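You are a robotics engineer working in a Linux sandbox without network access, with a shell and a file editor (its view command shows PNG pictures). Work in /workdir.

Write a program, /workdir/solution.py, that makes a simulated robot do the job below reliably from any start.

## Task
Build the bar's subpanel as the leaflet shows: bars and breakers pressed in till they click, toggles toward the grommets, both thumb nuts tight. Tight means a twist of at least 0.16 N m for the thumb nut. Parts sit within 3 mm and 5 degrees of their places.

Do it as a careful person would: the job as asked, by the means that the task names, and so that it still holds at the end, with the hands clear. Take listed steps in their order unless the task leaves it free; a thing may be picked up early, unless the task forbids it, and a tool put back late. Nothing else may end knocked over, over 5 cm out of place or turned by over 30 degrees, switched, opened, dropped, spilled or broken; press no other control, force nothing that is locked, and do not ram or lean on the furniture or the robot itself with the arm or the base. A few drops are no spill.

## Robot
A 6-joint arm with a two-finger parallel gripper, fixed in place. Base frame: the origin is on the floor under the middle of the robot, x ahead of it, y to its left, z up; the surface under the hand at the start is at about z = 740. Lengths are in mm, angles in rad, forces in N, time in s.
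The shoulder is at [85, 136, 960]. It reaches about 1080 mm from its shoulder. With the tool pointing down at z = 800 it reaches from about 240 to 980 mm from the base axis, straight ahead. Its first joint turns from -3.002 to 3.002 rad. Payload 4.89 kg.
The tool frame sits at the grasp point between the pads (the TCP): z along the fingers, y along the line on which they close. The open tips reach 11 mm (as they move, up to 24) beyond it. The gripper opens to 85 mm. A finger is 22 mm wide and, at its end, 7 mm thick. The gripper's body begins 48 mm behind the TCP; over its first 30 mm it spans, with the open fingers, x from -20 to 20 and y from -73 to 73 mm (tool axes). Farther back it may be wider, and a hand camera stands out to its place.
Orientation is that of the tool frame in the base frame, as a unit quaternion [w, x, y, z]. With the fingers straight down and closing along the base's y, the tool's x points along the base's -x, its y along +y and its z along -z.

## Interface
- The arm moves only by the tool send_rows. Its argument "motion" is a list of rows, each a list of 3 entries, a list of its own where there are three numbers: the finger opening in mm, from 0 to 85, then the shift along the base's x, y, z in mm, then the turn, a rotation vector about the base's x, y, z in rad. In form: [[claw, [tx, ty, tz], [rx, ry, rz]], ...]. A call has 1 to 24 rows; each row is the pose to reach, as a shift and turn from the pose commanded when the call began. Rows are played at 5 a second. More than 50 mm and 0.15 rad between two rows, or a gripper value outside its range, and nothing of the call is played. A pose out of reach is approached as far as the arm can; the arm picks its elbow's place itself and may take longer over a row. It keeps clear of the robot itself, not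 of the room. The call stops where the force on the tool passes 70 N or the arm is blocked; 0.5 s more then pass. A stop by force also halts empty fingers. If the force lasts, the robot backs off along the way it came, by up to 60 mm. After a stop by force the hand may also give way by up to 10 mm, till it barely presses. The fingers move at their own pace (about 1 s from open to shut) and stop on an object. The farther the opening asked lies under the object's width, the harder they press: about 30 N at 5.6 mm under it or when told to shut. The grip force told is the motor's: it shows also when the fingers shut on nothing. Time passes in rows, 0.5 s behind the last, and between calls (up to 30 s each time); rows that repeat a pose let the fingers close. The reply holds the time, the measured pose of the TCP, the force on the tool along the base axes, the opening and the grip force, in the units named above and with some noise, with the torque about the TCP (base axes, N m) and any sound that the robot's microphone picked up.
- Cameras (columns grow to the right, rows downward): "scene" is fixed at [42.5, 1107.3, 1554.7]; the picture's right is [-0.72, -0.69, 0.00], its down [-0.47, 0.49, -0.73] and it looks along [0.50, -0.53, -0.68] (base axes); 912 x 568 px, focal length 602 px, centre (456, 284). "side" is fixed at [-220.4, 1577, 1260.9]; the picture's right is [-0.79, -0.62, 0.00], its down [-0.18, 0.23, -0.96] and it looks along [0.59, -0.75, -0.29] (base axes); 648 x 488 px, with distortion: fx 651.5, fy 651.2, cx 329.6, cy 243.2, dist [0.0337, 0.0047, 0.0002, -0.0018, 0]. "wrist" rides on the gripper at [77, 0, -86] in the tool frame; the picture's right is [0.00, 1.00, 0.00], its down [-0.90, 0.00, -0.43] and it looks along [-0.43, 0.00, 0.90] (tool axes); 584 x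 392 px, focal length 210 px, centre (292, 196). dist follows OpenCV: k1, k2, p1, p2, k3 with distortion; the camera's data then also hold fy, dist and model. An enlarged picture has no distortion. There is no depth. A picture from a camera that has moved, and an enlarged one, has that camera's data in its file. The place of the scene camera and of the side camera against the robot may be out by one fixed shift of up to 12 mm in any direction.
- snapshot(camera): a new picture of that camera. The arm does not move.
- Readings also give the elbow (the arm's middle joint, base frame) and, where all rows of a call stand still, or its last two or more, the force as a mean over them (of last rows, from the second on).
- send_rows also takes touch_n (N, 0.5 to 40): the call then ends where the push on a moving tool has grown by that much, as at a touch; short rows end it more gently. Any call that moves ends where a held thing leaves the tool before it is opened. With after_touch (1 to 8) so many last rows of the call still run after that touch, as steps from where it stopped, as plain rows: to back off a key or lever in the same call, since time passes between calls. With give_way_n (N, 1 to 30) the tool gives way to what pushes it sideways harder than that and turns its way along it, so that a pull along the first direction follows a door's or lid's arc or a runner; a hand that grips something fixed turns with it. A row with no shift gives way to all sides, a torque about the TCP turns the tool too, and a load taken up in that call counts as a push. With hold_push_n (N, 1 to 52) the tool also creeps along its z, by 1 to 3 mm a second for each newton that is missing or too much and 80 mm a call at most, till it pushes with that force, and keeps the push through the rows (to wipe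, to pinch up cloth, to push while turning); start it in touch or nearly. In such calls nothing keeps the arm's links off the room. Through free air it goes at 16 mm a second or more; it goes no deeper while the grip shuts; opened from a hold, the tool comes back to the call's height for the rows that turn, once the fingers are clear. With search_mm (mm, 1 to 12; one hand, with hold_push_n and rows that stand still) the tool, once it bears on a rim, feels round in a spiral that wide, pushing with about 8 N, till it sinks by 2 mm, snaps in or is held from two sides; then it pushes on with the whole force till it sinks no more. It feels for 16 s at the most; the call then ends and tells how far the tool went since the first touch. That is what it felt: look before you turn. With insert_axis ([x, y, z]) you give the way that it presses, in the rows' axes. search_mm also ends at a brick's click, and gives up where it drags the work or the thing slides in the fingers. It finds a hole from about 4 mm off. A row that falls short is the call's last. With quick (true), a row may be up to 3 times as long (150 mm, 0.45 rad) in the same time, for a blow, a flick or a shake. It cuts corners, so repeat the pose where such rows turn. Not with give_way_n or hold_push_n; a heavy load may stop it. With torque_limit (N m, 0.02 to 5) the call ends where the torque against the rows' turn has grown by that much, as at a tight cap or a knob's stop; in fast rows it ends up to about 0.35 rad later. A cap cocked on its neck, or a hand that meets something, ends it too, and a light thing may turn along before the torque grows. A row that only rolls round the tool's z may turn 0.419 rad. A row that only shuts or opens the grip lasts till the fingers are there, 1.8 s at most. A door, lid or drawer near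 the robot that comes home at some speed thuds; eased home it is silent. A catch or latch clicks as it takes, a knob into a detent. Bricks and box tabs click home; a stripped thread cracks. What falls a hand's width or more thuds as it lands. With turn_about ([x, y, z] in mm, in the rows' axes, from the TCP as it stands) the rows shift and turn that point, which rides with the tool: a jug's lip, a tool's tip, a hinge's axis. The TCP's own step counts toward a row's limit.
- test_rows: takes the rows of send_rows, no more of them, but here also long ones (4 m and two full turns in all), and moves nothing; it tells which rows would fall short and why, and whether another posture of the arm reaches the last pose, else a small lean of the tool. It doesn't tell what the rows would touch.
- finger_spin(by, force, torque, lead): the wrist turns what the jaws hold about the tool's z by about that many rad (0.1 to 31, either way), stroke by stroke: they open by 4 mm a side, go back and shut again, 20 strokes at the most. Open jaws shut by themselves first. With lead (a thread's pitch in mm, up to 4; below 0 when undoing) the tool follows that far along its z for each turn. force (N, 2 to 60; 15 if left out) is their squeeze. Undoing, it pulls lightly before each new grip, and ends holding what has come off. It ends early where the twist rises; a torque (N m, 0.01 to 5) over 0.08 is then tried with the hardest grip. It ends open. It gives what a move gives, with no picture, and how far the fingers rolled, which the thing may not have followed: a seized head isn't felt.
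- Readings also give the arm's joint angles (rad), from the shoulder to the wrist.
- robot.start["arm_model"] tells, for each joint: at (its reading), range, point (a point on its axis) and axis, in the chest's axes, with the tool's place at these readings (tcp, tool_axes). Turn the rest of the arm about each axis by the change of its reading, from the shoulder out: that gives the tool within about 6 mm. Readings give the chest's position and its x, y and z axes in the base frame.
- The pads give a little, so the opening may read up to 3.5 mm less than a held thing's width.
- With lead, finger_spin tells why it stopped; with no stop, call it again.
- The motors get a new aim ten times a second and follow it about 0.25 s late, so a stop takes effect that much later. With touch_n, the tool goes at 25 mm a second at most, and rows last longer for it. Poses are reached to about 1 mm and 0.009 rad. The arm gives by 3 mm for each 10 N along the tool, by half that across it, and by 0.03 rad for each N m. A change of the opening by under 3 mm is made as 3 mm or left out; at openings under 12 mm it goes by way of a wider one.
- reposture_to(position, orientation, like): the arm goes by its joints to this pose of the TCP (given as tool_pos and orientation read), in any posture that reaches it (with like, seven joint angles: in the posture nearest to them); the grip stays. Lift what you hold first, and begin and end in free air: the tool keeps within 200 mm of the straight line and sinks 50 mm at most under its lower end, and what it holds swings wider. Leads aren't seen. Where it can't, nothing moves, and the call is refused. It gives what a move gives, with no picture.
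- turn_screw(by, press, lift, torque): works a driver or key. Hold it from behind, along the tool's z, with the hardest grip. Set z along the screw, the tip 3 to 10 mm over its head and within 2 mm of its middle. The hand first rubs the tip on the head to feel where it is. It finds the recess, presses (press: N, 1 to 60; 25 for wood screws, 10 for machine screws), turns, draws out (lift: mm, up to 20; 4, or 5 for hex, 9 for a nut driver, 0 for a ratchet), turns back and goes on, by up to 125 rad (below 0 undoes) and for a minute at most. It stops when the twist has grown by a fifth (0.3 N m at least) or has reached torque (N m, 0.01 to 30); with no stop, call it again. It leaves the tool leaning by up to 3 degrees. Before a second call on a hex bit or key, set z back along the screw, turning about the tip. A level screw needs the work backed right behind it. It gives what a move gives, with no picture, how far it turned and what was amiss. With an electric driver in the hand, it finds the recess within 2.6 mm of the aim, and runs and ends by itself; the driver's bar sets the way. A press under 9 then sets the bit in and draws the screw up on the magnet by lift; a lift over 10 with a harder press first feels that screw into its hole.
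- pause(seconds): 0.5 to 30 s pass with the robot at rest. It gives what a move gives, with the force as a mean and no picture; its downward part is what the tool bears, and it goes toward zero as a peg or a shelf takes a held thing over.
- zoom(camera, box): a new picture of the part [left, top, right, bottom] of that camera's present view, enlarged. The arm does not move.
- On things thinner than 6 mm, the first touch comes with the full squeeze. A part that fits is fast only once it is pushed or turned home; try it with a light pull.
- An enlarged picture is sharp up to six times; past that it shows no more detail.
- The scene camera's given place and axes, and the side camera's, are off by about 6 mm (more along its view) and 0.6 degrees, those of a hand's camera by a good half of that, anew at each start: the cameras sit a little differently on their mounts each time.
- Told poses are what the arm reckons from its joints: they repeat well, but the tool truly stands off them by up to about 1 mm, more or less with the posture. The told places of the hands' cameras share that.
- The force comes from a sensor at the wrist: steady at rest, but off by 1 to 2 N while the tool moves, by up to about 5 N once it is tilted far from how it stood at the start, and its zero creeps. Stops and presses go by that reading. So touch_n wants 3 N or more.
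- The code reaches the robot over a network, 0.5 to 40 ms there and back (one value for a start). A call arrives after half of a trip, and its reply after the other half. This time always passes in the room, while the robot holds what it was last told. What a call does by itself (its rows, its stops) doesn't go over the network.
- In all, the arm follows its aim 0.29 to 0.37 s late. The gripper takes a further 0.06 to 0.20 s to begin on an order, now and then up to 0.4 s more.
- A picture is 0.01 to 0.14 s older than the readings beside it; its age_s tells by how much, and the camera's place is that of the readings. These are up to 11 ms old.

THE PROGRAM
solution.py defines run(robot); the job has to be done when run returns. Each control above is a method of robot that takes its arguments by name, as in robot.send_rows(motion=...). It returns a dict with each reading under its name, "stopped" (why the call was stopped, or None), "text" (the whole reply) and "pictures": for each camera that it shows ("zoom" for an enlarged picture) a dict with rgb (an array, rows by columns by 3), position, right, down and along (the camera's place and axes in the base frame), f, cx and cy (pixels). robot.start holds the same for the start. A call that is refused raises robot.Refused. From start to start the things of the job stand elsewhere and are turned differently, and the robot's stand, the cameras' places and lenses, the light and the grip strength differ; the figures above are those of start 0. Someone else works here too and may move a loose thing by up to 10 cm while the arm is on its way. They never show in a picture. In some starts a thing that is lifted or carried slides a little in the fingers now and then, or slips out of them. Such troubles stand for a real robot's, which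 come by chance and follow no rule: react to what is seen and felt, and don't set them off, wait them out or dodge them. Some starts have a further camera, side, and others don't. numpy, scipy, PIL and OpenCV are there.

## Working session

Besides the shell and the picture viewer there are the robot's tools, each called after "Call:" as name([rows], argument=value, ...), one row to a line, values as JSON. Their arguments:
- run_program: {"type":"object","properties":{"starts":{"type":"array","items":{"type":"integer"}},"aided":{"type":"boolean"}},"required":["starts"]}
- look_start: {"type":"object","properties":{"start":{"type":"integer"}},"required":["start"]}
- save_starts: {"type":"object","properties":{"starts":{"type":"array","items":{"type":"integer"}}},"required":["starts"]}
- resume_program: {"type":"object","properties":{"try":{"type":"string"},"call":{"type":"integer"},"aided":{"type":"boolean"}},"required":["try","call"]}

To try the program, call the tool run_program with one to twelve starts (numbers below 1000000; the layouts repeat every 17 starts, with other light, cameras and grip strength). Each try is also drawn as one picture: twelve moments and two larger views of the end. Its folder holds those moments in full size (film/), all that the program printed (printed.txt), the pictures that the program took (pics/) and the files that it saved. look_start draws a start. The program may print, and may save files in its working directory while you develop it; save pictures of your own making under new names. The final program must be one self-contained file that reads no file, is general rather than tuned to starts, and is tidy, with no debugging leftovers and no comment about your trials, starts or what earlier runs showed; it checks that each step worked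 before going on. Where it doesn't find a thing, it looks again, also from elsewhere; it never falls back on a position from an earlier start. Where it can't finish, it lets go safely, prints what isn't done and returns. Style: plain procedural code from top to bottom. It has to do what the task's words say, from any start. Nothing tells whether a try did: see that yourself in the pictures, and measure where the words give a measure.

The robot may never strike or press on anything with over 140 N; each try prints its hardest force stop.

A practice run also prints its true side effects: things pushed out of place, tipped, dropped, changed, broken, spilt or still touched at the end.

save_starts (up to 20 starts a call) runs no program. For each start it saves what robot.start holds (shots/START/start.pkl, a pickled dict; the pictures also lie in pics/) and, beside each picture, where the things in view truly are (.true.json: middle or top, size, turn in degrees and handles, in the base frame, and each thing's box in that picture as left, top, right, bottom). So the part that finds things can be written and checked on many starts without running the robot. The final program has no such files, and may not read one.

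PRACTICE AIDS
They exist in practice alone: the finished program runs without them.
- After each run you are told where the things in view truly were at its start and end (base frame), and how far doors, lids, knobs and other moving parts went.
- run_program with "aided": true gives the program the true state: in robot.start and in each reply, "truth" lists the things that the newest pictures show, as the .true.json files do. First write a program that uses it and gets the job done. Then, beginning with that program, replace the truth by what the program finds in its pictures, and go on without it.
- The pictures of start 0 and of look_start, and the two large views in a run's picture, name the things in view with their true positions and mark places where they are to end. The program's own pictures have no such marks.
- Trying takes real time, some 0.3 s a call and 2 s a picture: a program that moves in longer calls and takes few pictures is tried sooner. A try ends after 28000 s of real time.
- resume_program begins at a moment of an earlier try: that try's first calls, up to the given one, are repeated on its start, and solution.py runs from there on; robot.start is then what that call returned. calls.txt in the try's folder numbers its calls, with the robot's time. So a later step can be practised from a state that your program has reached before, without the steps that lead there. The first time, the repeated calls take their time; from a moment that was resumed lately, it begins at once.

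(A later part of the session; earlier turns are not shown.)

```bash
cd /workdir && cat src/m_fit.py src/o_job.py
```

```text
# ---------------------------------------------------------------- putting parts in their places

FEELING = [(0, 0)] + [(r, a + 30 * (r > 2)) for r, step in ((1.1, 60), (2.2, 36)) for a in range(0, 360, step)]
TWIST = 0.24


def measure_box(view, *without):
    """The enclosure's pose as the hand's camera sees it from here; the arm's reckoning differs a little with its posture."""
    blockers = np.vstack([blockers_of(S.box, S.held, *without), grown(placed(load_boxes(), S.tool), 1)])
    T, quality, visible = fit([view], "enclosure", S.box["pose"], [2.5, 1.6, 1.1, 0.8], (1, 1, 0.5, 0.05, 0.05, 0.15), blockers)
    say("box", quality, visible, step_of(S.box["pose"], T, S.box["pose"][:3, :3], np.zeros(3)))  #D
    shot(view, ("enclosure", T))  #D
    return T if quality > 0.45 and visible > 0.03 and np.linalg.norm(T[:3, 3] - S.box["pose"][:3, 3]) < 3 else S.box["pose"]


def aim(move):
    """The tool pose at which the held part, as it now sits in the fingers, is at its place."""
    view = look([held_middle(), apply(S.box["pose"], move["place"][:3, 3])], np.clip(KINDS[S.held["kind"]]["radius"] + 15, 55, 110))
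    measure_held(view)
    home = measure_box(view) @ move["place"] @ inv(S.held["in hand"])
    if room_for(home[None], np.array([move["width"] + 2]), obstacles(S.held))[0] < -1.5:
        raise Trouble("the " + S.held["kind"] + " has shifted too far in the fingers")
    return home


def bring_over(move):
    """Brings the held part to just over its place, and gives the tool pose at which it is home."""
    kind = KINDS[move["thing"]["kind"]]
    travel(raised(S.box["pose"] @ move["place"] @ inv(S.held["in hand"]), kind["hover"]))
    home = aim(move)
    slide(raised(home, kind["hover"]))
    if feel_down(shifted(home, kind["entry"] * UP), 6, 5):
        raise Trouble("the " + move["thing"]["kind"] + " met something over its place")
    home = aim(move)
    settle(shifted(home, kind["entry"] * UP), 0.25)
    return home


def feel_in(move, home):
    """Lowers the held part till it has found its way in, and gives the tool pose at which it is home.

    One that stops too high has slid in the fingers or landed on a rim; from a rim it is lifted and tried a little to the side.
    """
    kind = KINDS[S.held["kind"]]

    def high():
        return ((S.tool - home) @ S.held["in hand"])[2, 3] > kind["seat"]

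    for radius, angle in FEELING:
        target = shifted(home, radius * rot("z", angle)[0])
        if radius:
            rise = S.tool[2, 3] - home[2, 3] + 2.5
            follow([raised(S.tool, 2.5), shifted(target, rise * UP)])
        feel_down(shifted(target, -1.5 * UP), 4, 1)
        trace("feel", home)  #D
        if high():
            home = aim(move)
        if high() and kind["push"] > 5:
            push(9)
            push(1.5)
            trace("nudge", home)  #D
        if not high():
            return home
    raise Trouble("the " + S.held["kind"] + " does not go in")


def put_in(move):
    """Puts the held part in its place, pushes it home as far as the grip allows, lets go and looks at it."""
    thing, kind = move["thing"], KINDS[move["thing"]["kind"]]
    S.spot = apply(S.box["pose"], move["place"][:3, 3])
    home = feel_in(move, bring_over(move))
    if kind["push"] > 5:
        for force in (kind["push"] / 2, kind["push"], kind["push"]):
            if not S.clicked:
                push(force)
                trace("push", home)  #D
        push(1.5)
        trace("eased", home)  #D
    release(move["width"] + 6)
    thing["pose"] = S.box["pose"] @ move["place"] @ frame(None, max(0, S.tool[2, 3] - home[2, 3]) * UP)
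    draw_back(55)
    inspect(thing)


def inspect(thing):
    """Measures, from where the hand is, how a part sits in the enclosure."""
    view = look(middle_of(thing), np.clip(KINDS[thing["kind"]]["radius"] + 20, 70, 130))
    to_box = S.box["pose"] @ inv(measure_box(view))
    T, quality, _ = max((fit([view], thing["kind"], shifted(inv(to_box) @ thing["pose"], z * UP), [3, 2, 1.3, 0.9], (3, 3, 5, 3, 3, 3),
                             blockers_of(thing)) for z in (0, -4, 4)), key=lambda f: f[1])
    shot(view, (thing["kind"], T))  #D
    say("inspect", thing["kind"], quality, apply(inv(S.box["pose"]), (to_box @ T)[:3, 3]), np.degrees(np.arccos(T[2, 2])))  #D
    if quality < 0.55:
        raise Trouble("the " + thing["kind"] + " is not seen in its place")
    thing["pose"] = to_box @ T


def misfit(thing, place):
    """How far a part is beside its place and above it (mm), and turned out of it (degrees)."""
    T, alike = inv(S.box["pose"]) @ thing["pose"], KINDS[thing["kind"]]["alike"]
    turns = [heading(T[:3, 0])] if alike > 2 else (0, 180)[:alike]
    return np.linalg.norm(T[:2, 3] - place[:2]), T[2, 3] - place[2], min(angle_between(T, rot("z", a)) for a in turns)


def sits_in(thing, place):
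    beside, above, turned = misfit(thing, place)
    return beside < 3.5 and -4 < above < KINDS[thing["kind"]]["seat"] + 1.5 and turned < 9 and thing.get("refusals", 0) < 2


def pressing_pose(thing):
    """The tool pose in which the lowest edge of the shut finger tips is on the part's spot, with room to push it down."""
    point, roll = apply(thing["pose"], KINDS[thing["kind"]]["spot"]), solve_arm(S.tool)[0][5]
    tools, merits = [], []
    for turn in range(0, 360, 45):
        for axis, lean in [("y", 0)] + [(axis, s * lean) for axis in "xy" for s in (-1, 1) for lean in (4, 8, 13, 20, 28)]:
            R = S.box["pose"][:3, :3] @ rot("z", turn) @ rot(axis, lean) @ DOWN
            edge = -np.sign(np.round(R[2, :2], 2)) * [11, 7]
            tools.append(frame(R, point - R @ [*edge, tip_reach(0)]))
            merits.append(-abs(lean) / 10 - abs(solve_arm(tools[-1])[0][5] - roll) / 20 - 0.1 * (turn % 90 > 0))
    tools, shut = np.array(tools), np.zeros(len(tools))
    room = np.minimum(room_for(frame(None, 3 * UP) @ tools, shut, obstacles()) + 3,
                      room_for(frame(None, -3 * UP) @ tools, shut, obstacles(thing), (0, 14)))
    merits = ease(tools, room, 1.5) + merits
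    if merits.max() == -np.inf:
        raise Trouble("there is no room to press the " + thing["kind"])
    say("pressing", room[merits.argmax()], np.degrees(np.arccos(-tools[merits.argmax()][2, 2])))  #D
    return tools[merits.argmax()]


def press(thing):
    """Presses the part home with the tips of the shut fingers."""
    target = pressing_pose(thing)
    travel(raised(target, 38), 0)
    settle(raised(target, 38), 0.6)
    feel_down(shifted(target, 3 * UP), 5, 5) or feel_down(shifted(target, -4 * UP), 4, 1)
    trace("tips", target)  #D
    for force in (18, 32, 48) if KINDS[thing["kind"]]["clicks"] else (15,):
        if not S.clicked:
            push(force)
            trace("press", target)  #D
    push(1.5)
    draw_back(50)
    set_gap(70)
    inspect(thing)


def straddle(thing, place):
    """Sets the open fingers round a thumb nut's head, as upright as the arm's reach allows."""
    head = apply(S.box["pose"], [*place[:2], place[2] + max(0, misfit(thing, place)[1]) + 22])
    roll = np.array(np.clip(solve_arm(S.tool)[0][5], -2, 2))
    for lean in np.arange(0, 12, 0.5):
        z = rot("z", outward(head)) @ rot("y", -lean) @ -UP
        target = tool_poses(head + 5.5 * UP + z * (3.5 - 0.3 * lean - tip_reach(24)), z, roll)
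        if reachable(np.array([target, shifted(target, -8 * UP)]), 1).all():
            break
    travel(raised(target, 30), 38)
    if feel_down(target, 5, 4):
        raise Trouble("the fingers met something beside the thumb nut")
    settle(target, 0.4)
    say("straddle lean", lean); S.target = target  #D


def spin(by):
    """Turns what is between the fingers; tells whether it took the full twist."""
    reply = note(S.robot.finger_spin(by=by, force=15, torque=TWIST, lead=np.sign(by)))
    S.gap = reply["finger_gap"]
    say("spin", by, S.tool[:3, 3] - S.target[:3, 3], "rolled", reply.get("fingers rolled"), reply.get("strokes"), "F", S.force, "M", reply["moment"], "gap", S.gap, reply["stopped"])  #D
    return "rose to the torque" in str(reply["stopped"])


def run_down():
    """Spins the thumb nut down its thread, with the hand kept over it; tells whether it took the twist twice running."""
    over = S.tool
    for _ in range(5):
        if spin(12.5):
            return spin(1.5)
        over = shifted(over, -S.reply.get("fingers rolled", 0) / (2 * np.pi) * UP)
        set_gap(38)
        settle(over, 0.6)
    return False


def tighten(thing, place):
    """Tightens a thumb nut; one that binds on the way is backed off and started again."""
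    bound = False
    for _ in range(4):
        if not sits_in(thing, place):
            raise Trouble("the thumb nut has left its stud")
        straddle(thing, place)
        start = S.tool
        if bound:
            spin(-5.0)
        bound = run_down()
        thing["pose"] = shifted(thing["pose"], min(0, S.tool[2, 3] - start[2, 3]) * UP)
        set_gap(38)
        draw_back(40)
        inspect(thing)
        if bound and misfit(thing, place)[1] < 2.5:
            return
    raise Trouble("the thumb nut does not run down")


def secure(thing, place):
    """Presses or tightens a part that sits in its place, and makes sure that it is home."""
    kind = KINDS[thing["kind"]]
    S.spot = middle_of(thing)
    thing["refusals"] = thing.get("refusals", 0) + 1
    if thing["kind"] == "thumb nut":
        tighten(thing, place)
    elif (not S.clicked if kind["clicks"] else misfit(thing, place)[1] > 1.5) and kind["spot"]:
        press(thing)
    beside, above, turned = misfit(thing, place)
    say("SECURE", thing["kind"], beside, above, turned, S.clicked)  #D
    if kind["clicks"] and not S.clicked:
        raise Trouble("the " + thing["kind"] + " did not click")
    if not kind["clicks"] and (beside > 2.5 or above > 2.5 or turned > 4):
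        raise Trouble("the " + thing["kind"] + " does not sit home")
    thing["placed"] = True
    if kind["clicks"]:
        solids = kind["solids"] + [*place, 0, 0, 0, 0, 0]
        KINDS["enclosure"].update(solids=np.vstack([KINDS["enclosure"]["solids"], solids]), looks={})
        S.things = others(thing)
# ---------------------------------------------------------------- the job


def put_aside():
    """Sets the held part down on a free spot, in any rest that the grip allows."""
    thing = S.held
    thing["mishaps"] += 1
    picks = [dict(thing=thing, grasp=inv(thing["in hand"]), width=thing["width"], merit=0)]
    for shunned in (S.spot, None):
        for rest in rests_from(thing, S.tool @ thing["in hand"]):
            moves = settings_for(thing, picks, rest, obstacles(thing), shunned)
            if moves:
                return set_down(moves[0])
    raise Trouble("there is no room to set down the " + thing["kind"])


def after_slip():
    """A part that slipped is lost, unless the fingers have caught it again in some other way."""
    thing, S.spot = S.held, held_middle()
    reply = note(S.robot.pause(seconds=1))
    say("after slip", reply["finger_gap"], reply["finger_force"], S.force)  #D
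    if reply["finger_gap"] > 2.5 and reply["finger_force"] > 5:
        thing.update(width=reply["finger_gap"], mishaps=3)
        if lowest(placed(load_boxes(), S.tool)).min() > S.bench + 30:
            return
        release(open_gap(thing["width"]))
    thing["pose"], S.held = None, None


def free_hand():
    """Lifts the hand clear and empties it."""
    if S.held is not None and not holds():
        after_slip()
    clear = hover_over(S.tool, S.reply["finger_gap"], load_boxes())
    arrives(line(S.tool, clear, rows_needed(S.tool, clear, 12)))
    if S.held is not None:
        spot = S.spot
        put_aside()
        S.spot = spot


def next_move(loose, place):
    """The next move toward getting one of the loose parts to the place; what has fallen into the enclosure comes first."""
    strays = [t for t in others(S.box) if not t["placed"] and over_enclosure(t)]
    for thing in strays:
        if not any(thing is other for other in loose):
            for move in moves_away(thing, S.box["pose"][:3, 3]):
                return move
            raise Trouble("the " + thing["kind"] + " cannot be got out of the enclosure")
    return plan(strays or loose, place)


def do_step(name, place):
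    """Gets one part to its place. After any trouble the hand is emptied and the things near by are looked at anew."""
    troubles, troubled, before, S.clicked = 0, False, None, False
    for _ in range(30):
        S.variety = 0.5 * (troubles > 1)
        try:
            if troubled:
                free_hand()
                look_again(S.spot, place, before)
                troubled = False
            before = before or overview()
            loose = [t for t in S.things if t["kind"] == name and not t["placed"]][:1 if name == "bar" else None]
            for thing in loose:
                if sits_in(thing, place):
                    return secure(thing, place)
            move = next_move(loose, place)
            if check_from_above(move):
                take(move)
                if "down" in move:
                    set_down(move)
                else:
                    put_in(move)
        except (Trouble, ValueError, S.robot.Refused) as trouble:
            if isinstance(trouble, ValueError): say("VALUEERROR", __import__("traceback").format_exc())  #D
            say("TROUBLE", trouble, S.tool[:3, 3], apply(inv(S.box["pose"]), S.tool[:3, 3]), "gap", S.reply["finger_gap"], str(S.reply["stopped"])[:48])  #D
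            troubles, troubled = troubles + 1 + 3 * troubled * bool(lost_things()), True
            if troubles > 10:
                raise
    raise Trouble("the " + name + " did not get to its place")


def withdraw():
    """Lets go of anything that is still held and takes the hand up, clear of the work."""
    for _ in range(4):
        try:
            free_hand()
            slide(raised(S.tool, max(0, S.bench + 220 - S.tool[2, 3])))
            return
        except (Trouble, S.robot.Refused):
            continue


def run(robot):
    begin(robot)
    done = 0
    try:
        survey()
        save_state()  #D
        for name, place in STEPS:
            do_step(name, place)
            done += 1
    except (Trouble, ValueError, robot.Refused) as trouble:
        print("Stopped:", trouble)
        print("Not done:", ", ".join(name for name, _ in STEPS[done:]))
    withdraw()
    if done == len(STEPS):
        print("The subpanel is built.")
    say("END", done, "MB", __import__("resource").getrusage(0).ru_maxrss // 1024, "cpu", time.process_time())  #D
```

```bash
cd /workdir && ls runs | tail -12 && grep -n -E "thumb|spin|straddle|TROUBLE|SECURE|END|feel" runs/022_start73/log.txt | tail -50 | cut -c1-260
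```

```text
021_start95
021_start97
021_start98
021_start99
022_start102
022_start105
022_start112
022_start114
022_start115
022_start116
022_start117
022_start73
368:2180s straddle lean 2.5
369:2231s spin 12.5 (-0.03 -0.27 -1.94) rolled 12.5 6 F (0.03 -0.73 0.44) M (0.13 -0.02 0.03) gap 35.6 None
370:2288s spin 12.5 (-0.23 -0.37 -4.24) rolled 12.5 6 F (0.35 -0.56 -0.36) M (0.08 0.03 0.01) gap 34.4 None
371:2343s spin 12.5 (0.17 -0.17 -5.64) rolled 12.5 6 F (0.11 -1.06 0.36) M (0.15 -0.01 0.03) gap 34.4 None
372:2360s spin 12.5 (-0.23 0.73 -5.54) rolled 0.31 2 F (-0.14 -0.49 -0.34) M (0.07 -0.03 0.01) gap 34.4 the twist at the wrist rose to the torque asked for
373:2372s spin 1.5 (-0.23 1.13 -5.54) rolled 0 2 F (0.32 -0.86 -0.21) M (0.11 -0.01 0.01) gap 34.4 the twist at the wrist rose to the torque asked for
375:2376s inspect thumb nut 0.81 (-102.35 0.53 57.79) 0.44
376:2376s SECURE thumb nut 0.63 -0.21 0.45 False
377:2386s take thumb nut 24 0.78 (0.3 -0.1 0 -0.3 0.2 0.5) lean 29.18 
381:2416s take thumb nut 24 0.75 (0.3 0.9 -0.1 -0.4 0.4 0) lean 0.16 
387:2442s feel dz 7.4 dxy (-0.42 -0.46) F (0.2 -0.7 0.4) gap 22 stopped in row 12: the force on the tool c
389:2447s inspect thumb nut 0.88 (103.24 0.77 68.08) 0.68
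390:2454s straddle lean 0
391:2497s spin 12.5 (0.01 -0.34 -0.53) rolled 12.5 5 F (0.05 -0.62 0.12) M (0.09 -0.02 0.03) gap 34.4 None
392:2550s spin 12.5 (0.11 -0.34 -3.63) rolled 12.5 5 F (0.39 -0.98 0) M (0.14 0.04 0.03) gap 34.4 None
393:2602s spin 12.5 (-0.49 -0.64 -5.23) rolled 12.5 5 F (0.12 -0.43 -0.36) M (0.06 0.04 0.02) gap 34.4 None
394:2624s spin 12.5 (-0.79 -0.74 -5.83) rolled 0.31 2 F (0.63 -0.84 0.18) M (0.13 0.08 0.02) gap 34.4 the twist at the wrist rose to the torque asked for
395:2636s spin 1.5 (-0.79 -0.74 -5.73) rolled 0 2 F (0.3 -0.88 -0.02) M (0.12 0.02 0.02) gap 34.4 the twist at the wrist rose to the torque asked for
397:2640s inspect thumb nut 0.93 (103.55 0.34 62.24) 1.12
398:2646s straddle lean 0
399:2658s spin -5 (0.01 -0.44 0.11) rolled 0 2 F (0.16 -0.41 0.31) M (0.03 0.01 0.03) gap 34.4 the twist at the wrist rose to the torque asked for
400:2671s spin 12.5 (-0.09 -0.44 0.11) rolled 0 2 F (0.1 -0.71 0.2) M (0.1 0 0.02) gap 34.4 the twist at the wrist rose to the torque asked for
401:2683s spin 1.5 (-0.09 -0.44 0.21) rolled 0 2 F (0.32 -0.48 0.13) M (0.07 0.01 0.02) gap 34.4 the twist at the wrist rose to the torque asked for
403:2687s inspect thumb nut 0.95 (103.68 0.1 62.52) 1.09
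404:2694s straddle lean 0
405:2707s spin -5 (0.71 -0.54 0.53) rolled 0 2 F (-0.19 -0.37 0.36) M (0.04 -0.03 0.03) gap 34.4 the twist at the wrist rose to the torque asked for
406:2719s spin 12.5 (0.61 -0.54 0.53) rolled 0 2 F (0.04 -0.51 0.48) M (0.05 0 0.01) gap 34.4 the twist at the wrist rose to the torque asked for
407:2731s spin 1.5 (0.61 -0.64 0.53) rolled 0 2 F (-0.12 -0.74 0.69) M (0.1 -0.04 0.03) gap 34.4 the twist at the wrist rose to the torque asked for
409:2735s inspect thumb nut 0.96 (103.78 -0.08 62.87) 1.13
410:2743s straddle lean 0
411:2755s spin -5 (0.11 -0.74 0.68) rolled 0 2 F (0.08 -0.28 0.34) M (0.05 0.01 0.02) gap 34.4 the twist at the wrist rose to the torque asked for
412:2767s spin 12.5 (0.11 -0.74 0.78) rolled 0 2 F (-0.01 -0.07 0.2) M (-0.04 -0.03 0.02) gap 34.4 the twist at the wrist rose to the torque asked for
413:2779s spin 1.5 (0.11 -0.74 0.88) rolled 0 2 F (-0.05 -0.53 0.56) M (0.07 -0.02 0.02) gap 34.4 the twist at the wrist rose to the torque asked for
415:2783s inspect thumb nut 0.93 (103.58 -0.06 62.32) 1.05
416:2783s TROUBLE the thumb nut does not run down (623 -514.6 892.2) (102.2 0.24 151.5) gap 38.4 None
417:2806s recheck thumb nut 0.52
418:2806s seek thumb nut ()
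420:2833s closely thumb nut (110.97 7.93 39.99) ((0.73 (101.88 0.49 74.56) 0.1) (0.73 (101.88 0.49 74.56) 0.11))
421:2833s TROUBLE the thumb nut has left its stud (657.9 -500.5 1051.5) (67.36 -14 310.81) gap 85.3 None
422:2881s recheck thumb nut 0.6
423:2885s take thumb nut 24 0.8 (-0.3 -0.5 0 -0.2 0.9 -3.2) lean 1.61 
425:2895s TROUBLE the thumb nut slipped out of the fingers (619 -516.5 887.1) (106.19 2.16 146.4) gap 0 stopped in row 4: the held thing left the tool; 
427:2923s seek thumb nut ()
429:2951s closely thumb nut (110.97 7.93 39.99) ((0.73 (101.97 0.48 74.61) 0.1) (0.71 (101.96 0.49 74.61) 0.08))
430:2983s straddle lean 0
431:2996s spin 12.5 (0.81 -0.54 -0.56) rolled 0 2 F (-0.05 -1.05 0.83) M (0.13 -0.02 0.01) gap 36 the twist at the wrist rose to the torque asked for
432:3008s spin 1.5 (0.81 -0.64 -0.66) rolled 0 2 F (-0.05 -0.98 0.8) M (0.18 -0.02 0.02) gap 36 the twist at the wrist rose to the torque asked for
434:3012s inspect thumb nut 1 (102.67 0.49 56.67) 0.21
435:3012s SECURE thumb nut 0.83 -1.33 0.21 False
436:3015s END 13 MB 521 cpu 544.06
```

```bash
cd /workdir && grep -n -E "thumb|spin|straddle|TROUBLE|SECURE|END|feel" runs/022_start114/log.txt | tail -50 | cut -c1-260
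```

```text
297:1940s SECURE thumb nut 0.26 -0.09 0.27 False
298:1956s take thumb nut 24 0.75 (-0 -0.4 -0 -0 -0.1 -0.3) lean 9.27 narrow
302:1984s take thumb nut 24 0.79 (-1.4 1.6 -0.2 0 0.1 -0.5) lean 14.99 
306:2019s take thumb nut 24 0.79 (0.2 1.6 -0 0.3 -0.1 9.4) lean 0.11 
308:2034s DROP thumb nut (107.09 -0.88 109.5)
309:2040s TROUBLE the thumb nut slipped out of the fingers (648.4 -250.1 913.3) (106.93 -0.24 172.05) gap 0 None
311:2065s seek thumb nut ((0.5 (147.55 -5.49 16.61)))
313:2093s closely thumb nut (132.58 3.34 40.01) ((0.73 (144.95 -4.65 17.33) 170.09) (0.73 (144.93 -4.64 17.33) 170.02))
314:2135s take thumb nut 17.8 0.7 (0.5 0.8 0.1 -1 -0.7 -5.5) lean 17.33 narrow
318:2173s take thumb nut 17.8 0.79 (0.4 1.6 -0.2 -1.1 0.3 -9.4) lean 37.27 
322:2206s take thumb nut 24 0.74 (0.6 4.3 -0.1 0.5 0 0) lean 29.74 
326:2238s take thumb nut 24 0.8 (-0.7 0.5 -0.1 0.5 0.3 -9.4) lean 0.16 
332:2268s feel dz 7.39 dxy (-0.21 0.56) F (-0.9 0.2 -0.8) gap 22 stopped in row 12: the force on the tool c
334:2271s inspect thumb nut 0.87 (103.01 0.55 67.27) 0.43
335:2279s straddle lean 0
336:2331s spin 12.5 (0.27 0.41 -1.67) rolled 12.5 5 F (-1.22 -0.13 -0.7) M (0.06 -0.22 0.01) gap 34.4 None
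337:2386s spin 12.5 (-0.13 0.11 -4.07) rolled 12.5 5 F (-0.2 -0.59 -0.4) M (0.08 -0.08 0.01) gap 34.4 None
338:2443s spin 12.5 (-0.33 -0.19 -4.17) rolled 12.5 5 F (-1.14 -0.48 0.3) M (0.09 -0.21 0) gap 34.4 None
339:2461s spin 12.5 (0.47 0.51 -6.57) rolled 0.14 2 F (-1.28 -0.37 0.2) M (0.01 -0.23 0.01) gap 34.4 the twist at the wrist rose to the torque asked for
340:2474s spin 1.5 (0.47 0.51 -6.47) rolled 0 2 F (-1.47 -0.64 0.08) M (0.08 -0.24 0.01) gap 34.4 the twist at the wrist rose to the torque asked for
342:2478s inspect thumb nut 0.95 (103 0.21 60.68) 0.82
343:2485s straddle lean 0
344:2498s spin -5 (0.17 0.21 0.22) rolled 0 2 F (-1.99 0.7 0.77) M (-0.06 -0.32 0.01) gap 34.4 the twist at the wrist rose to the torque asked for
345:2511s spin 12.5 (0.17 0.21 0.32) rolled 0 2 F (-1.55 -0.04 0.33) M (-0.01 -0.29 0.01) gap 34.4 the twist at the wrist rose to the torque asked for
346:2524s spin 1.5 (0.27 0.31 0.52) rolled 0 2 F (-0.98 0.5 -0.24) M (-0.07 -0.18 0.03) gap 34.4 the twist at the wrist rose to the torque asked for
348:2528s inspect thumb nut 0.98 (103.21 -0.16 61.35) 0.95
349:2532s straddle lean 0
350:2545s spin -5 (0.07 -0.09 -0.05) rolled 0 2 F (-0.67 0.18 -0.46) M (-0.01 -0.12 0.04) gap 34.4 the twist at the wrist rose to the torque asked for
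351:2558s spin 12.5 (0.07 -0.09 0.15) rolled 0 2 F (-1.15 -1.12 0.13) M (0.14 -0.24 0.02) gap 34.4 the twist at the wrist rose to the torque asked for
352:2570s spin 1.5 (0.17 0.01 0.25) rolled 0 2 F (-0.88 -1.15 0.4) M (0.2 -0.13 0.01) gap 34.4 the twist at the wrist rose to the torque asked for
354:2574s inspect thumb nut 0.97 (103.3 -0.1 61.46) 0.96
355:2579s straddle lean 0
356:2592s spin -5 (0.17 0.21 0.34) rolled 0 2 F (-0.6 -0.35 -0.52) M (0 -0.12 0.02) gap 34.4 the twist at the wrist rose to the torque asked for
357:2604s spin 12.5 (0.17 0.11 0.44) rolled 0 2 F (-1.55 0.19 0.38) M (-0.01 -0.27 0) gap 34.4 the twist at the wrist rose to the torque asked for
358:2616s spin 1.5 (0.17 0.11 0.64) rolled 0 2 F (-2.14 -0.37 0.9) M (0.01 -0.34 0.02) gap 34.4 the twist at the wrist rose to the torque asked for
360:2620s inspect thumb nut 0.98 (103.29 -0.17 61.55) 1.03
361:2620s TROUBLE the thumb nut does not run down (645.2 -253.2 891.1) (102.48 -0.18 149.85) gap 38.8 None
362:2646s recheck thumb nut 0.62
363:2646s TROUBLE the thumb nut has left its stud (678.6 -217.4 1040.9) (151.39 1.58 299.66) gap 38.4 None
364:2671s recheck thumb nut 0.59
365:2675s take thumb nut 24 0.81 (0.2 0.1 0.1 0.5 0.8 -0) lean 1.15 
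367:2682s TROUBLE the thumb nut slipped out of the fingers (643.3 -257.8 885.3) (97.88 -2.09 144.05) gap 0 stopped in row 3: the held thing left the tool; 
369:2707s seek thumb nut ()
371:2734s closely thumb nut (110.32 -10.48 40.01) ((0.75 (101.84 0.07 74.45) 0.27) (0.75 (101.84 0.07 74.45) 0.24))
372:2762s straddle lean 0
373:2775s spin 12.5 (0.17 0.11 -0.3) rolled 0 2 F (-2.44 -0.44 0.13) M (0.08 -0.37 0.02) gap 34.8 the twist at the wrist rose to the torque asked for
374:2787s spin 1.5 (0.27 0.21 -0.2) rolled 0 2 F (-1.82 -0.4 0.23) M (0.09 -0.27 0.01) gap 34.8 the twist at the wrist rose to the torque asked for
376:2791s inspect thumb nut 0.96 (102.93 -0.13 60.45) 0.76
377:2791s SECURE thumb nut 0.94 2.45 0.75 False
378:2794s END 13 MB 469 cpu 226.53
```

```bash
cd /workdir && cat src/n_again.py src/b_shapes.py
```

```text
# ---------------------------------------------------------------- finding a part that has fallen or been moved


def tilts():
    """Rotations that turn a part's six faces, and directions spread evenly between them, upward."""
    k = np.arange(56) + 0.5
    heights, angles = 1 - k / 28, k * np.pi * (3 - np.sqrt(5)) + S.chance.uniform(0, 2 * np.pi)
    faces = [rot("x", a) for a in (0, 90, 180, 270)] + [rot("y", 90), rot("y", -90)]
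    return faces + [rot("y", -np.degrees(np.arccos(z))) @ rot("z", np.degrees(a)) for z, a in zip(heights, angles)]


def climb(views, name, T, step, blockers):
    """Turns and shifts the pose, in ever smaller steps, to where the kind suits the views best."""
    kind = KINDS[name]
    grid = np.stack(np.meshgrid(*[(-1, 0, 1)] * 3), -1).reshape(-1, 3)
    shifts = np.stack(np.meshgrid(*[np.arange(-2, 3)] * 3), -1).reshape(-1, 3) * 0.6
    for size in step * np.array([1, 1, 0.7, 0.5, 0.35]):
        middle = apply(T, kind["middle"])
        poses = [frame(R, middle) @ shifted(T, -middle) for R in Rotation.from_rotvec(grid * 1.5 * size / kind["radius"]).as_matrix()]
        scores = np.mean([likeness(v, name, poses, shifts * size, size, blockers, False) for v in views], 0)
        k, m = np.unravel_index(scores.argmax(), scores.shape)
        T = shifted(poses[k], shifts[m] * size)
    return T


def guesses_askew(views, name, centre, reach, blockers):
    """Rough poses of the kind, a few for each face that may be up, with its middle within reach of the centre's plumb line.

    Each view scores each turn on a level grid; a cell in space takes the scores of the points that it hides in the views.
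    """
    kind = KINDS[name]
    step = np.clip(kind["radius"] / 7, 3.5, 12)
    cells = np.vstack([square(reach, step) + [*centre[:2], S.bench + z] for z in np.arange(6, 98, step)])
    cells = cells[room_around(cells, without_pins(blockers)) > 1]
    grids = [np.unique(np.rint((on_level(v, project(v, cells), centre[2]) - centre) / step), axis=0, return_inverse=True) for v in views]
    guesses = []
    for k, R in enumerate(tilts()):
        poses = [frame(rot("z", a) @ R, centre) @ frame(None, -kind["middle"]) for a in range(0, 360, 15)]
        scores = sum(likeness(v, name, poses, points * step, step, alone=False)[:, cell.ravel()]
                     for v, (points, cell) in zip(views, grids))
        best = scores.max(0)
        while best.max() > 0 and len(guesses) < 12 * (k + 1):
            m = best.argmax()
            guesses.append((best[m], shifted(poses[scores[:, m].argmax()], cells[m] - centre), cells[m]))
            best[np.abs(cells - cells[m]).max(1) < 2.5 * step] = 0
    poses = np.array([T for _, T, _ in sorted(guesses, key=lambda g: -g[0])])
    own = boxes_of(kind["solids"], frame())
    gaps = np.minimum(least_gaps(poses, own, without_pins(blockers), 30), lowest(placed(own, poses)).min(1) - S.bench)
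    poses = poses[(gaps > -1.5 * step - 3) & (gaps < 1.5 * step + 12)]
    merits = [np.mean([likeness(v, name, [T], square(step, step), step, blockers, False).max() for v in views]) for T in poses]
    poses = poses[np.argsort(merits)[::-1]]
    faces = np.hstack([poses[:, 2, :3], -poses[:, 2, :3]]).argmax(1)
    return [T for face in range(6) for T in poses[faces == face][:5]]


def search_askew(views, name, centre, reach, blockers):
    """Exact poses of the kind, turned any way, with how well they suit the views."""
    step = np.clip(KINDS[name]["radius"] / 7, 3.5, 12)
    return [refine(views, name, climb(views, name, T, step, blockers), blockers, 6, 10)
            for T in guesses_askew(views, name, centre, reach, blockers)]


def look_round(spot, margin):
    """Enlarged pictures of a spot from above and from two more sides."""
    views = []
    for turn, slants in ((0, (13, 26, 40, 52)), (110, (22, 10, 35, 50)), (-110, (22, 10, 35, 50))):
        facings = [outward(spot) + share * turn for share in (1, 0.7, 0.35)]
        if any(go_look(spot, distance, facings, slants) for distance in (370, 450, 560)):
            views.append(look(spot, margin))
    return views


def lost_things():
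    return [t for t in S.things if t["pose"] is None]


def overview(before=None):
    """The work seen from high above, or from the same place as before, with the poses that the things are thought to have."""
    middle = S.box["pose"][:3, 3]
    set_gap(85)
    if before:
        travel(before["tool"])
        settle(before["tool"], 0.5)
    else:
        across = heading(S.box["pose"][:3, 1])
        across += 180 * round((outward(middle) - across) / 180)
        if not any(go_look(middle, distance, [across, outward(middle)]) for distance in (440, 520, 620)):
            raise Trouble("the enclosure cannot be seen from above")
    return dict(look(middle, 220), things=[(t, t["pose"]) for t in S.things])


def changed_spots(before, after, radius):
    """The spots at which two overviews differ though no known move explains it, the plainest first."""
    ground = ground_grid(S.box["pose"][:3, 3], 400, 1.5) + 40 * UP
    pixels = project(after, ground)
    old, new = sample(before["tone"], project(before, ground)), sample(after["tone"], pixels)
    shown = in_picture(after, pixels)
    old *= np.median((new / old)[shown], 0)
    change = np.maximum(ndimage.minimum_filter(old, (3, 3, 1)) - new, new - ndimage.maximum_filter(old, (3, 3, 1))).max(2)
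    change = ramp(change, 0.02, 0.12) * shown
    moved = [dict(t, pose=T) for t, was in before["things"] if t["pose"] is None or np.abs(t["pose"] - was).max() > 3
             for T in (was, t["pose"])]
    explained = grown(thing_boxes(moved), 8)
    change *= [~hidden(after, row, explained) for row in on_level(after, pixels, S.bench)]
    score = ndimage.gaussian_filter(change, 0.3 * radius)
    peaks = (score == ndimage.maximum_filter(score, int(radius) | 1)) & (score > 0.05)
    say("changed", [(apply(inv(S.box["pose"]), p)[:2], s) for s, p in sorted(zip(score[peaks], ground[peaks]), key=lambda f: -f[0])[:4]])  #D
    shot(dict(rgb=np.hstack([(new ** 2).clip(0, 1), np.dstack([change] * 3)]).__mul__(255).astype(np.uint8)))  #D
    return list(ground[peaks][np.argsort(-score[peaks])])


def seek_closely(name, centre, place):
    """Poses of a part of the kind that may lie turned any way round a point, or at its place, with how well they suit."""
    radius, blockers = KINDS[name]["radius"], blockers_of()
    views = look_round(centre, min(1.5 * radius + 25, 190))
    if not views:
        return []
    found = [refine(views, name, S.box["pose"] @ frame(None, place), blockers, 6, 10)]
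    for reach in (0.55 * radius + 6, 0.25 * radius, 0.1 * radius):
        found += search_askew(views, name, centre, reach, blockers)
        found = sorted((f for f in found if not overlaps(dict(kind=name, pose=f[0]), blockers)), key=lambda f: -f[1])
        say("closely", name, apply(inv(S.box["pose"]), centre), [(q, apply(inv(S.box["pose"]) @ T, KINDS[name]["middle"]), np.degrees(np.arccos(T[2, 2]))) for T, q in found[:2]])  #D
        if found and found[0][1] > SURE:
            break
    for v in views: shot(v, (name, found[0][0] if found else None))  #D
    return found


def seek(thing, views, place, before):
    """Searches for a missing part: as it usually rests in the views, and then turned any way where something has changed."""
    name, kind = thing["kind"], KINDS[thing["kind"]]
    resting_ones = sightings(views, name, 1, blockers_of(), kind["usual"] + kind["unusual"])[:1]
    found = [(t["pose"], t["quality"] + 0.04) for t in resting_ones]
    say("seek", name, [(t["quality"], apply(inv(S.box["pose"]), middle_of(t))) for t in resting_ones])  #D
    if not found or found[0][1] < 0.72:
        spots = changed_spots(before, overview(before), kind["radius"])[:2] if before else []
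        spots += [np.array([*middle_of(t)[:2], S.bench + 40]) for t in resting_ones]
        for k, spot in enumerate(spots):
            if all(np.linalg.norm(spot - earlier) > 0.4 * kind["radius"] for earlier in spots[:k]):
                found += seek_closely(name, spot, place)
            if max((quality for _, quality in found), default=0) > SURE + 0.04:
                break
    T, quality = max(found, key=lambda f: f[1], default=(None, 0))
    if quality > 0.49:
        thing["pose"] = T
        S.clutter = S.clutter[(point_gaps(S.clutter[:, :3], thing_boxes([thing])).min(1) > 12) | (S.clutter[:, 3] > 20)]


def over_enclosure(thing):
    return (np.abs(apply(inv(S.box["pose"]), middle_of(thing))[:2]) < [116, 81]).all()


def recheck(thing, views):
    """Fits a loose part anew; one that no longer suits the views counts as missing."""
    blockers = blockers_of(thing)
    height, tilt, least = (6, 10, SURE) if over_enclosure(thing) else (1.5, 0.5, LIKELY)
    views = best_views(views, middle_of(thing), 0.7 * KINDS[thing["kind"]]["radius"], blockers, 2)
    if views:
        T, quality = refine(views, thing["kind"], thing["pose"], blockers, height, tilt)
        say("recheck", thing["kind"], quality)  #D
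        thing["pose"] = T if quality > least else None


def examine(spot, place, before):
    """Checks the loose parts round a spot, and searches for those that are missing."""
    spot = np.array([*spot[:2], S.bench + 30])
    views = look_round(spot, 150)
    for thing in S.things:
        if not thing["placed"] and thing["pose"] is not None and np.linalg.norm((middle_of(thing) - spot)[:2]) < 150:
            recheck(thing, views)
    for thing in lost_things():
        seek(thing, views, place, before)


def look_again(spot, place, before):
    """Looks round the spot; a part that is still missing is sought all over the bench."""
    examine(spot, place, before)
    for tile in sorted(apply(S.box["pose"], [(x, y, 0) for x, y in NEAR_TILES + FAR_TILES]), key=lambda p: np.linalg.norm(p - spot)):
        if not lost_things():
            return
        if any(go_look(tile, distance, [outward(tile)]) for distance in (440, 520, 620)):
            view, name = look(tile, 170), lost_things()[0]["kind"]
            for guess in sightings([view], name, 1, blockers_of(), KINDS[name]["usual"] + KINDS[name]["unusual"])[:1]:
                examine(middle_of(guess), place, None)
    if lost_things():
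        raise Trouble("the " + lost_things()[0]["kind"] + " is nowhere to be seen")
# ---------------------------------------------------------------- the things of the job

NOTHING, BLACK, GREY, RED, BLUE, YELLOW, WHITE, ORANGE, BRASS, METAL, COPPER, DIM = range(12)
BRIGHTNESS = np.array([0.85, 0.2, 0.6, 0.5, 0.45, 0.75, 0.95, 0.5, 0.8, 0.9, 0.75, 0.35])


def block(x, y, z, paint):
    """A row of centre, half sizes, round axis (-1 for none) and paint. A single number spans -n to n."""
    spans = np.array([(-s, s) if np.isscalar(s) else s for s in (x, y, z)], float)
    return [*spans.mean(1), *np.abs(spans[:, 1] - spans[:, 0]) / 2, -1, paint]


def rod(centre, radius, half_length, axis, paint):
    return [*centre, *np.where(np.arange(3) == axis, half_length, radius), axis, paint]


def enclosure_solids():
    """x runs to the right and y to the back, seen from the wall with the grommet notches."""
    solids = [block(115, (77.1, 80), (0, 55), GREY), block(113, 78, (0, 3), DIM),
              block(37.7, (-80, -77.1), (0, 55), GREY), block(115, (-80, -77.1), (0, 29), GREY),
              block(91.5, 38, (0, 10.7), BLACK), block(88.2, (9.8, 30.2), (0, 11.6), COPPER)]
    for s in (-1, 1):
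        solids += [block((s * 112.1, s * 115), 80, (0, 55), GREY),
                   block((s * 62.4, s * 115), (-80, -77.1), (0, 55), GREY),
                   block((s * 95.2, s * 113), 8.9, (0, 54.8), GREY),
                   block((s * 115, s * 137), 10, (0, 3), GREY),
                   block((s * 20.2, s * 79.9), (52.6, 67.6), (0, 33.1), BLACK),
                   block(91.5, (s * 38, s * 40.5), (0, 18), BLACK),
                   rod((s * 102, 0, 60), 3, 9.6, 2, METAL)]
        solids += [rod((s * 50 + k * 19, 60.1, 32), 2, 10.4, 2, BLACK) for k in (-1, 1)]
    return solids + [block((k * 25.4 - 1, k * 25.4 + 1), (13.1, 26.9), (0, 22.9), COPPER) for k in range(-3, 4)]


def breaker_solids(half, toggle, cap):
    """The toggle is toward -y, the slot for the stab under +y."""
    return [block(half, 35.85, (0, 42.3), BLACK), block(half - 0.1, 21.7, (41, 58.2), cap),
            block(toggle, (-16.7, -9.3), (57, 68.2), BLACK),
            rod((0, -28, 7.6), 2.2, half + 0.1, 0, METAL), rod((0, 28, 33.7), 2.2, half + 0.1, 0, METAL)]


def bar_solids():
    return ([block(26.8, 6.6, (0, 14.2), METAL)]
            + [rod((k * 9, 0, 6.5), 2.1, 6.65, 1, BLACK) for k in (-1, 0, 1)]
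            + [rod((k * 9, 0, 13), 3.4, 3.6, 2, METAL) for k in (-1, 0, 1)]
            + [block((k * 9 - 0.5, k * 9 + 0.5), 3, (15, 16.65), BLACK) for k in (-1, 0, 1)]
            + [rod((k * 19, 0, 7.1), 2.5, 7.15, 2, BLACK) for k in (-1, 1)])


def grommet_solids():
    return [block(15.6, (2.3, 7.9), (0, 29), ORANGE), block(15.6, (-7.9, -2.3), (0, 29), ORANGE),
            block(11.2, 2.4, (3.4, 29), ORANGE), rod((0, 0, 15.3), 8, 7.95, 1, BLACK)]


def nut_solids():
    return [rod((0, 0, 11), 8.9, 11, 2, BRASS), rod((0, 0, 27.5), 12, 5.5, 2, BRASS),
            rod((0, 0, 16.5), 3.2, 16.55, 2, BLACK)]


def cover_solids():
    solids = []
    for s in (-1, 1):
        solids += [block(21.2, (s * 50.6, s * 57.4), (2, 20.5), BLACK), block(114.8, (s * 23.2, s * 79.9), (0, 3), GREY),
                   block((s * 89.7, s * 114.8), 23.2, (0, 3), GREY), rod((s * 102, 0, 1.5), 3.8, 1.55, 2, BLACK)]
    return solids


def resting(solids, R):
    """The pose in which the solids, turned by R, rest on the level z = 0 with their middle over the origin."""
    solids = np.array(solids, float)
    down = np.abs(R[2]) * solids[:, 3:6]
    drop = down.sum(1)
    for m in np.flatnonzero(solids[:, 6] >= 0):
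        along = down[m, int(solids[m, 6])]
        drop[m] = along + np.sqrt(max(0, (down[m] ** 2).sum() - along ** 2))
    middle = R @ ((solids[:, :3] - solids[:, 3:6]).min(0) + (solids[:, :3] + solids[:, 3:6]).max(0)) / 2
    return frame(R, [-middle[0], -middle[1], -(solids[:, :3] @ R[2] - drop).min()])


def grip(axis, x, y, z, floor=None, fits=False, liking=0):
    """Two opposite faces of a block, across the axis. The pads stay above floor; fits marks a grip for the assembly."""
    shape = np.array(block(x, y, z, NOTHING))
    return dict(axis=axis, centre=shape[:3], half=shape[3:6], width=2 * shape[3 + axis], floor=floor, fits=fits, liking=liking)


def kind_of(solids, mark, usual, unusual=(), grips=(), alike=1, **assembly):
    """A kind of thing: its solids, the ways in which it can rest, its grips and the number of turns that look alike.

    The mark gives it away: a paint (NOTHING for dark dots), the paint around it, its height and its width.
    For the assembly: at hover above its place it is above all its neighbours, at entry it is still free, and
    below seat it has found its way in. It is pushed in the grip with push; the finger tips may press on its spot.
    """
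    solids = np.array(solids, float)
    low, high = (solids[:, :3] - solids[:, 3:6]).min(0), (solids[:, :3] + solids[:, 3:6]).max(0)
    return dict(solids=solids, mark=mark, middle=(low + high) / 2, radius=np.linalg.norm(high - low) / 2,
                usual=[resting(solids, R) for R in usual], unusual=[resting(solids, R) for R in unusual],
                grips=grips, alike=alike, looks={}, grasps={}, **assembly)


def breaker_kind(half, toggle, cap):
    return kind_of(breaker_solids(half, toggle, cap), (BLACK, WHITE, 45, 35) if cap == WHITE else (cap, BLACK, 25, 18),
                   [rot("y", 90), rot("y", -90), np.eye(3)], [rot("x", 90), rot("x", -90)],
                   [grip(1, half, 21.7, (42.3, 58.2), 43.3, True), grip(1, half, 35.85, (0, 42.3), liking=0.2),
                    grip(2, half, (-2, 20), (0, 58.2)), grip(0, half, 30, (10, 55))],
                   hover=78, entry=16, seat=4, push=34, spot=(0, 8, 58.2), clicks=True)


KINDS = {
    "enclosure": kind_of(enclosure_solids(), None, [np.eye(3)]),
    "red breaker": breaker_kind(12, 5.5, RED),
    "blue breaker": breaker_kind(12, 5.5, BLUE),
    "yellow breaker": breaker_kind(12, 5.5, YELLOW),
    "grommet": kind_of(grommet_solids(), (ORANGE, ORANGE, 20, 14), [np.eye(3), rot("x", 90)], [rot("y", 90), rot("x", 180)],
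                       [grip(1, 12, 7.9, (9, 29), 9, True), grip(0, 15.6, 7.9, (0, 29)), grip(2, 12, 7.9, (0, 29)),
                        grip(1, 15.6, 7.9, (0, 29))],
                       alike=2, hover=45, entry=34, seat=3, push=8, spot=(0, 0, 29), clicks=False),
    "cover": kind_of(cover_solids(), (YELLOW, GREY, 15, 14), [np.eye(3)], [],
                     [grip(axis, 21.2, (s * 50.6, s * 57.4), (3, 20.5), 4.5, True, axis) for axis in (1, 0) for s in (-1, 1)],
                     alike=2, hover=40, entry=28, seat=3, push=2, spot=None, clicks=False),
    "main breaker": breaker_kind(24.8, 19, WHITE),
    "thumb nut": kind_of(nut_solids(), (BRASS, BRASS, 15, 16), [rot("x", 82.2), np.eye(3)], [rot("x", 180)],
                         [grip(0, 12, 1, (22, 33), 23.5, True), grip(0, 12, 1, (22, 33)),
                          grip(0, 8.9, 1, (2, 20), liking=-0.3), grip(2, 8, 8, (0, 33), liking=-0.3)],
                         alike=12, hover=35, entry=17, seat=9.3, push=2, spot=None, clicks=False),
    "bar": kind_of(bar_solids(), (NOTHING, METAL, 13, 24), [rot("x", 90), np.eye(3)], [rot("x", 180), rot("y", 90)],
                   [grip(0, 26.8, 6.6, (0, 14.2), 2, True), grip(0, 26.8, 6.6, (0, 14.2)), grip(1, 12, 6.6, (0, 14.2)),
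                    grip(2, 12, 6.6, (0, 16.6))],
                   alike=2, hover=42, entry=14, seat=5, push=10, spot=(0, 0, 16.6), clicks=True),
}
KINDS["cover"]["usual"].insert(0, shifted(KINDS["cover"]["usual"][0], 12 * UP))  # on its wooden rest

# The leaflet's steps: each part with its place in the enclosure. The silver bar goes left, the brass one right.
STEPS = [
    ("bar", (-50, 60.1, 33.1)), ("bar", (50, 60.1, 33.1)),
    ("main breaker", (-63.5, 0, 11.6)),
    ("red breaker", (-25.4, 0, 11.6)), ("blue breaker", (0, 0, 11.6)), ("yellow breaker", (25.4, 0, 11.6)),
    ("blue breaker", (50.8, 0, 11.6)), ("red breaker", (76.2, 0, 11.6)),
    ("grommet", (-50, -78.55, 26.2)), ("grommet", (50, -78.55, 26.2)),
    ("cover", (0, 0, 55)),
    ("thumb nut", (-102, 0, 58)), ("thumb nut", (102, 0, 58)),
]
```

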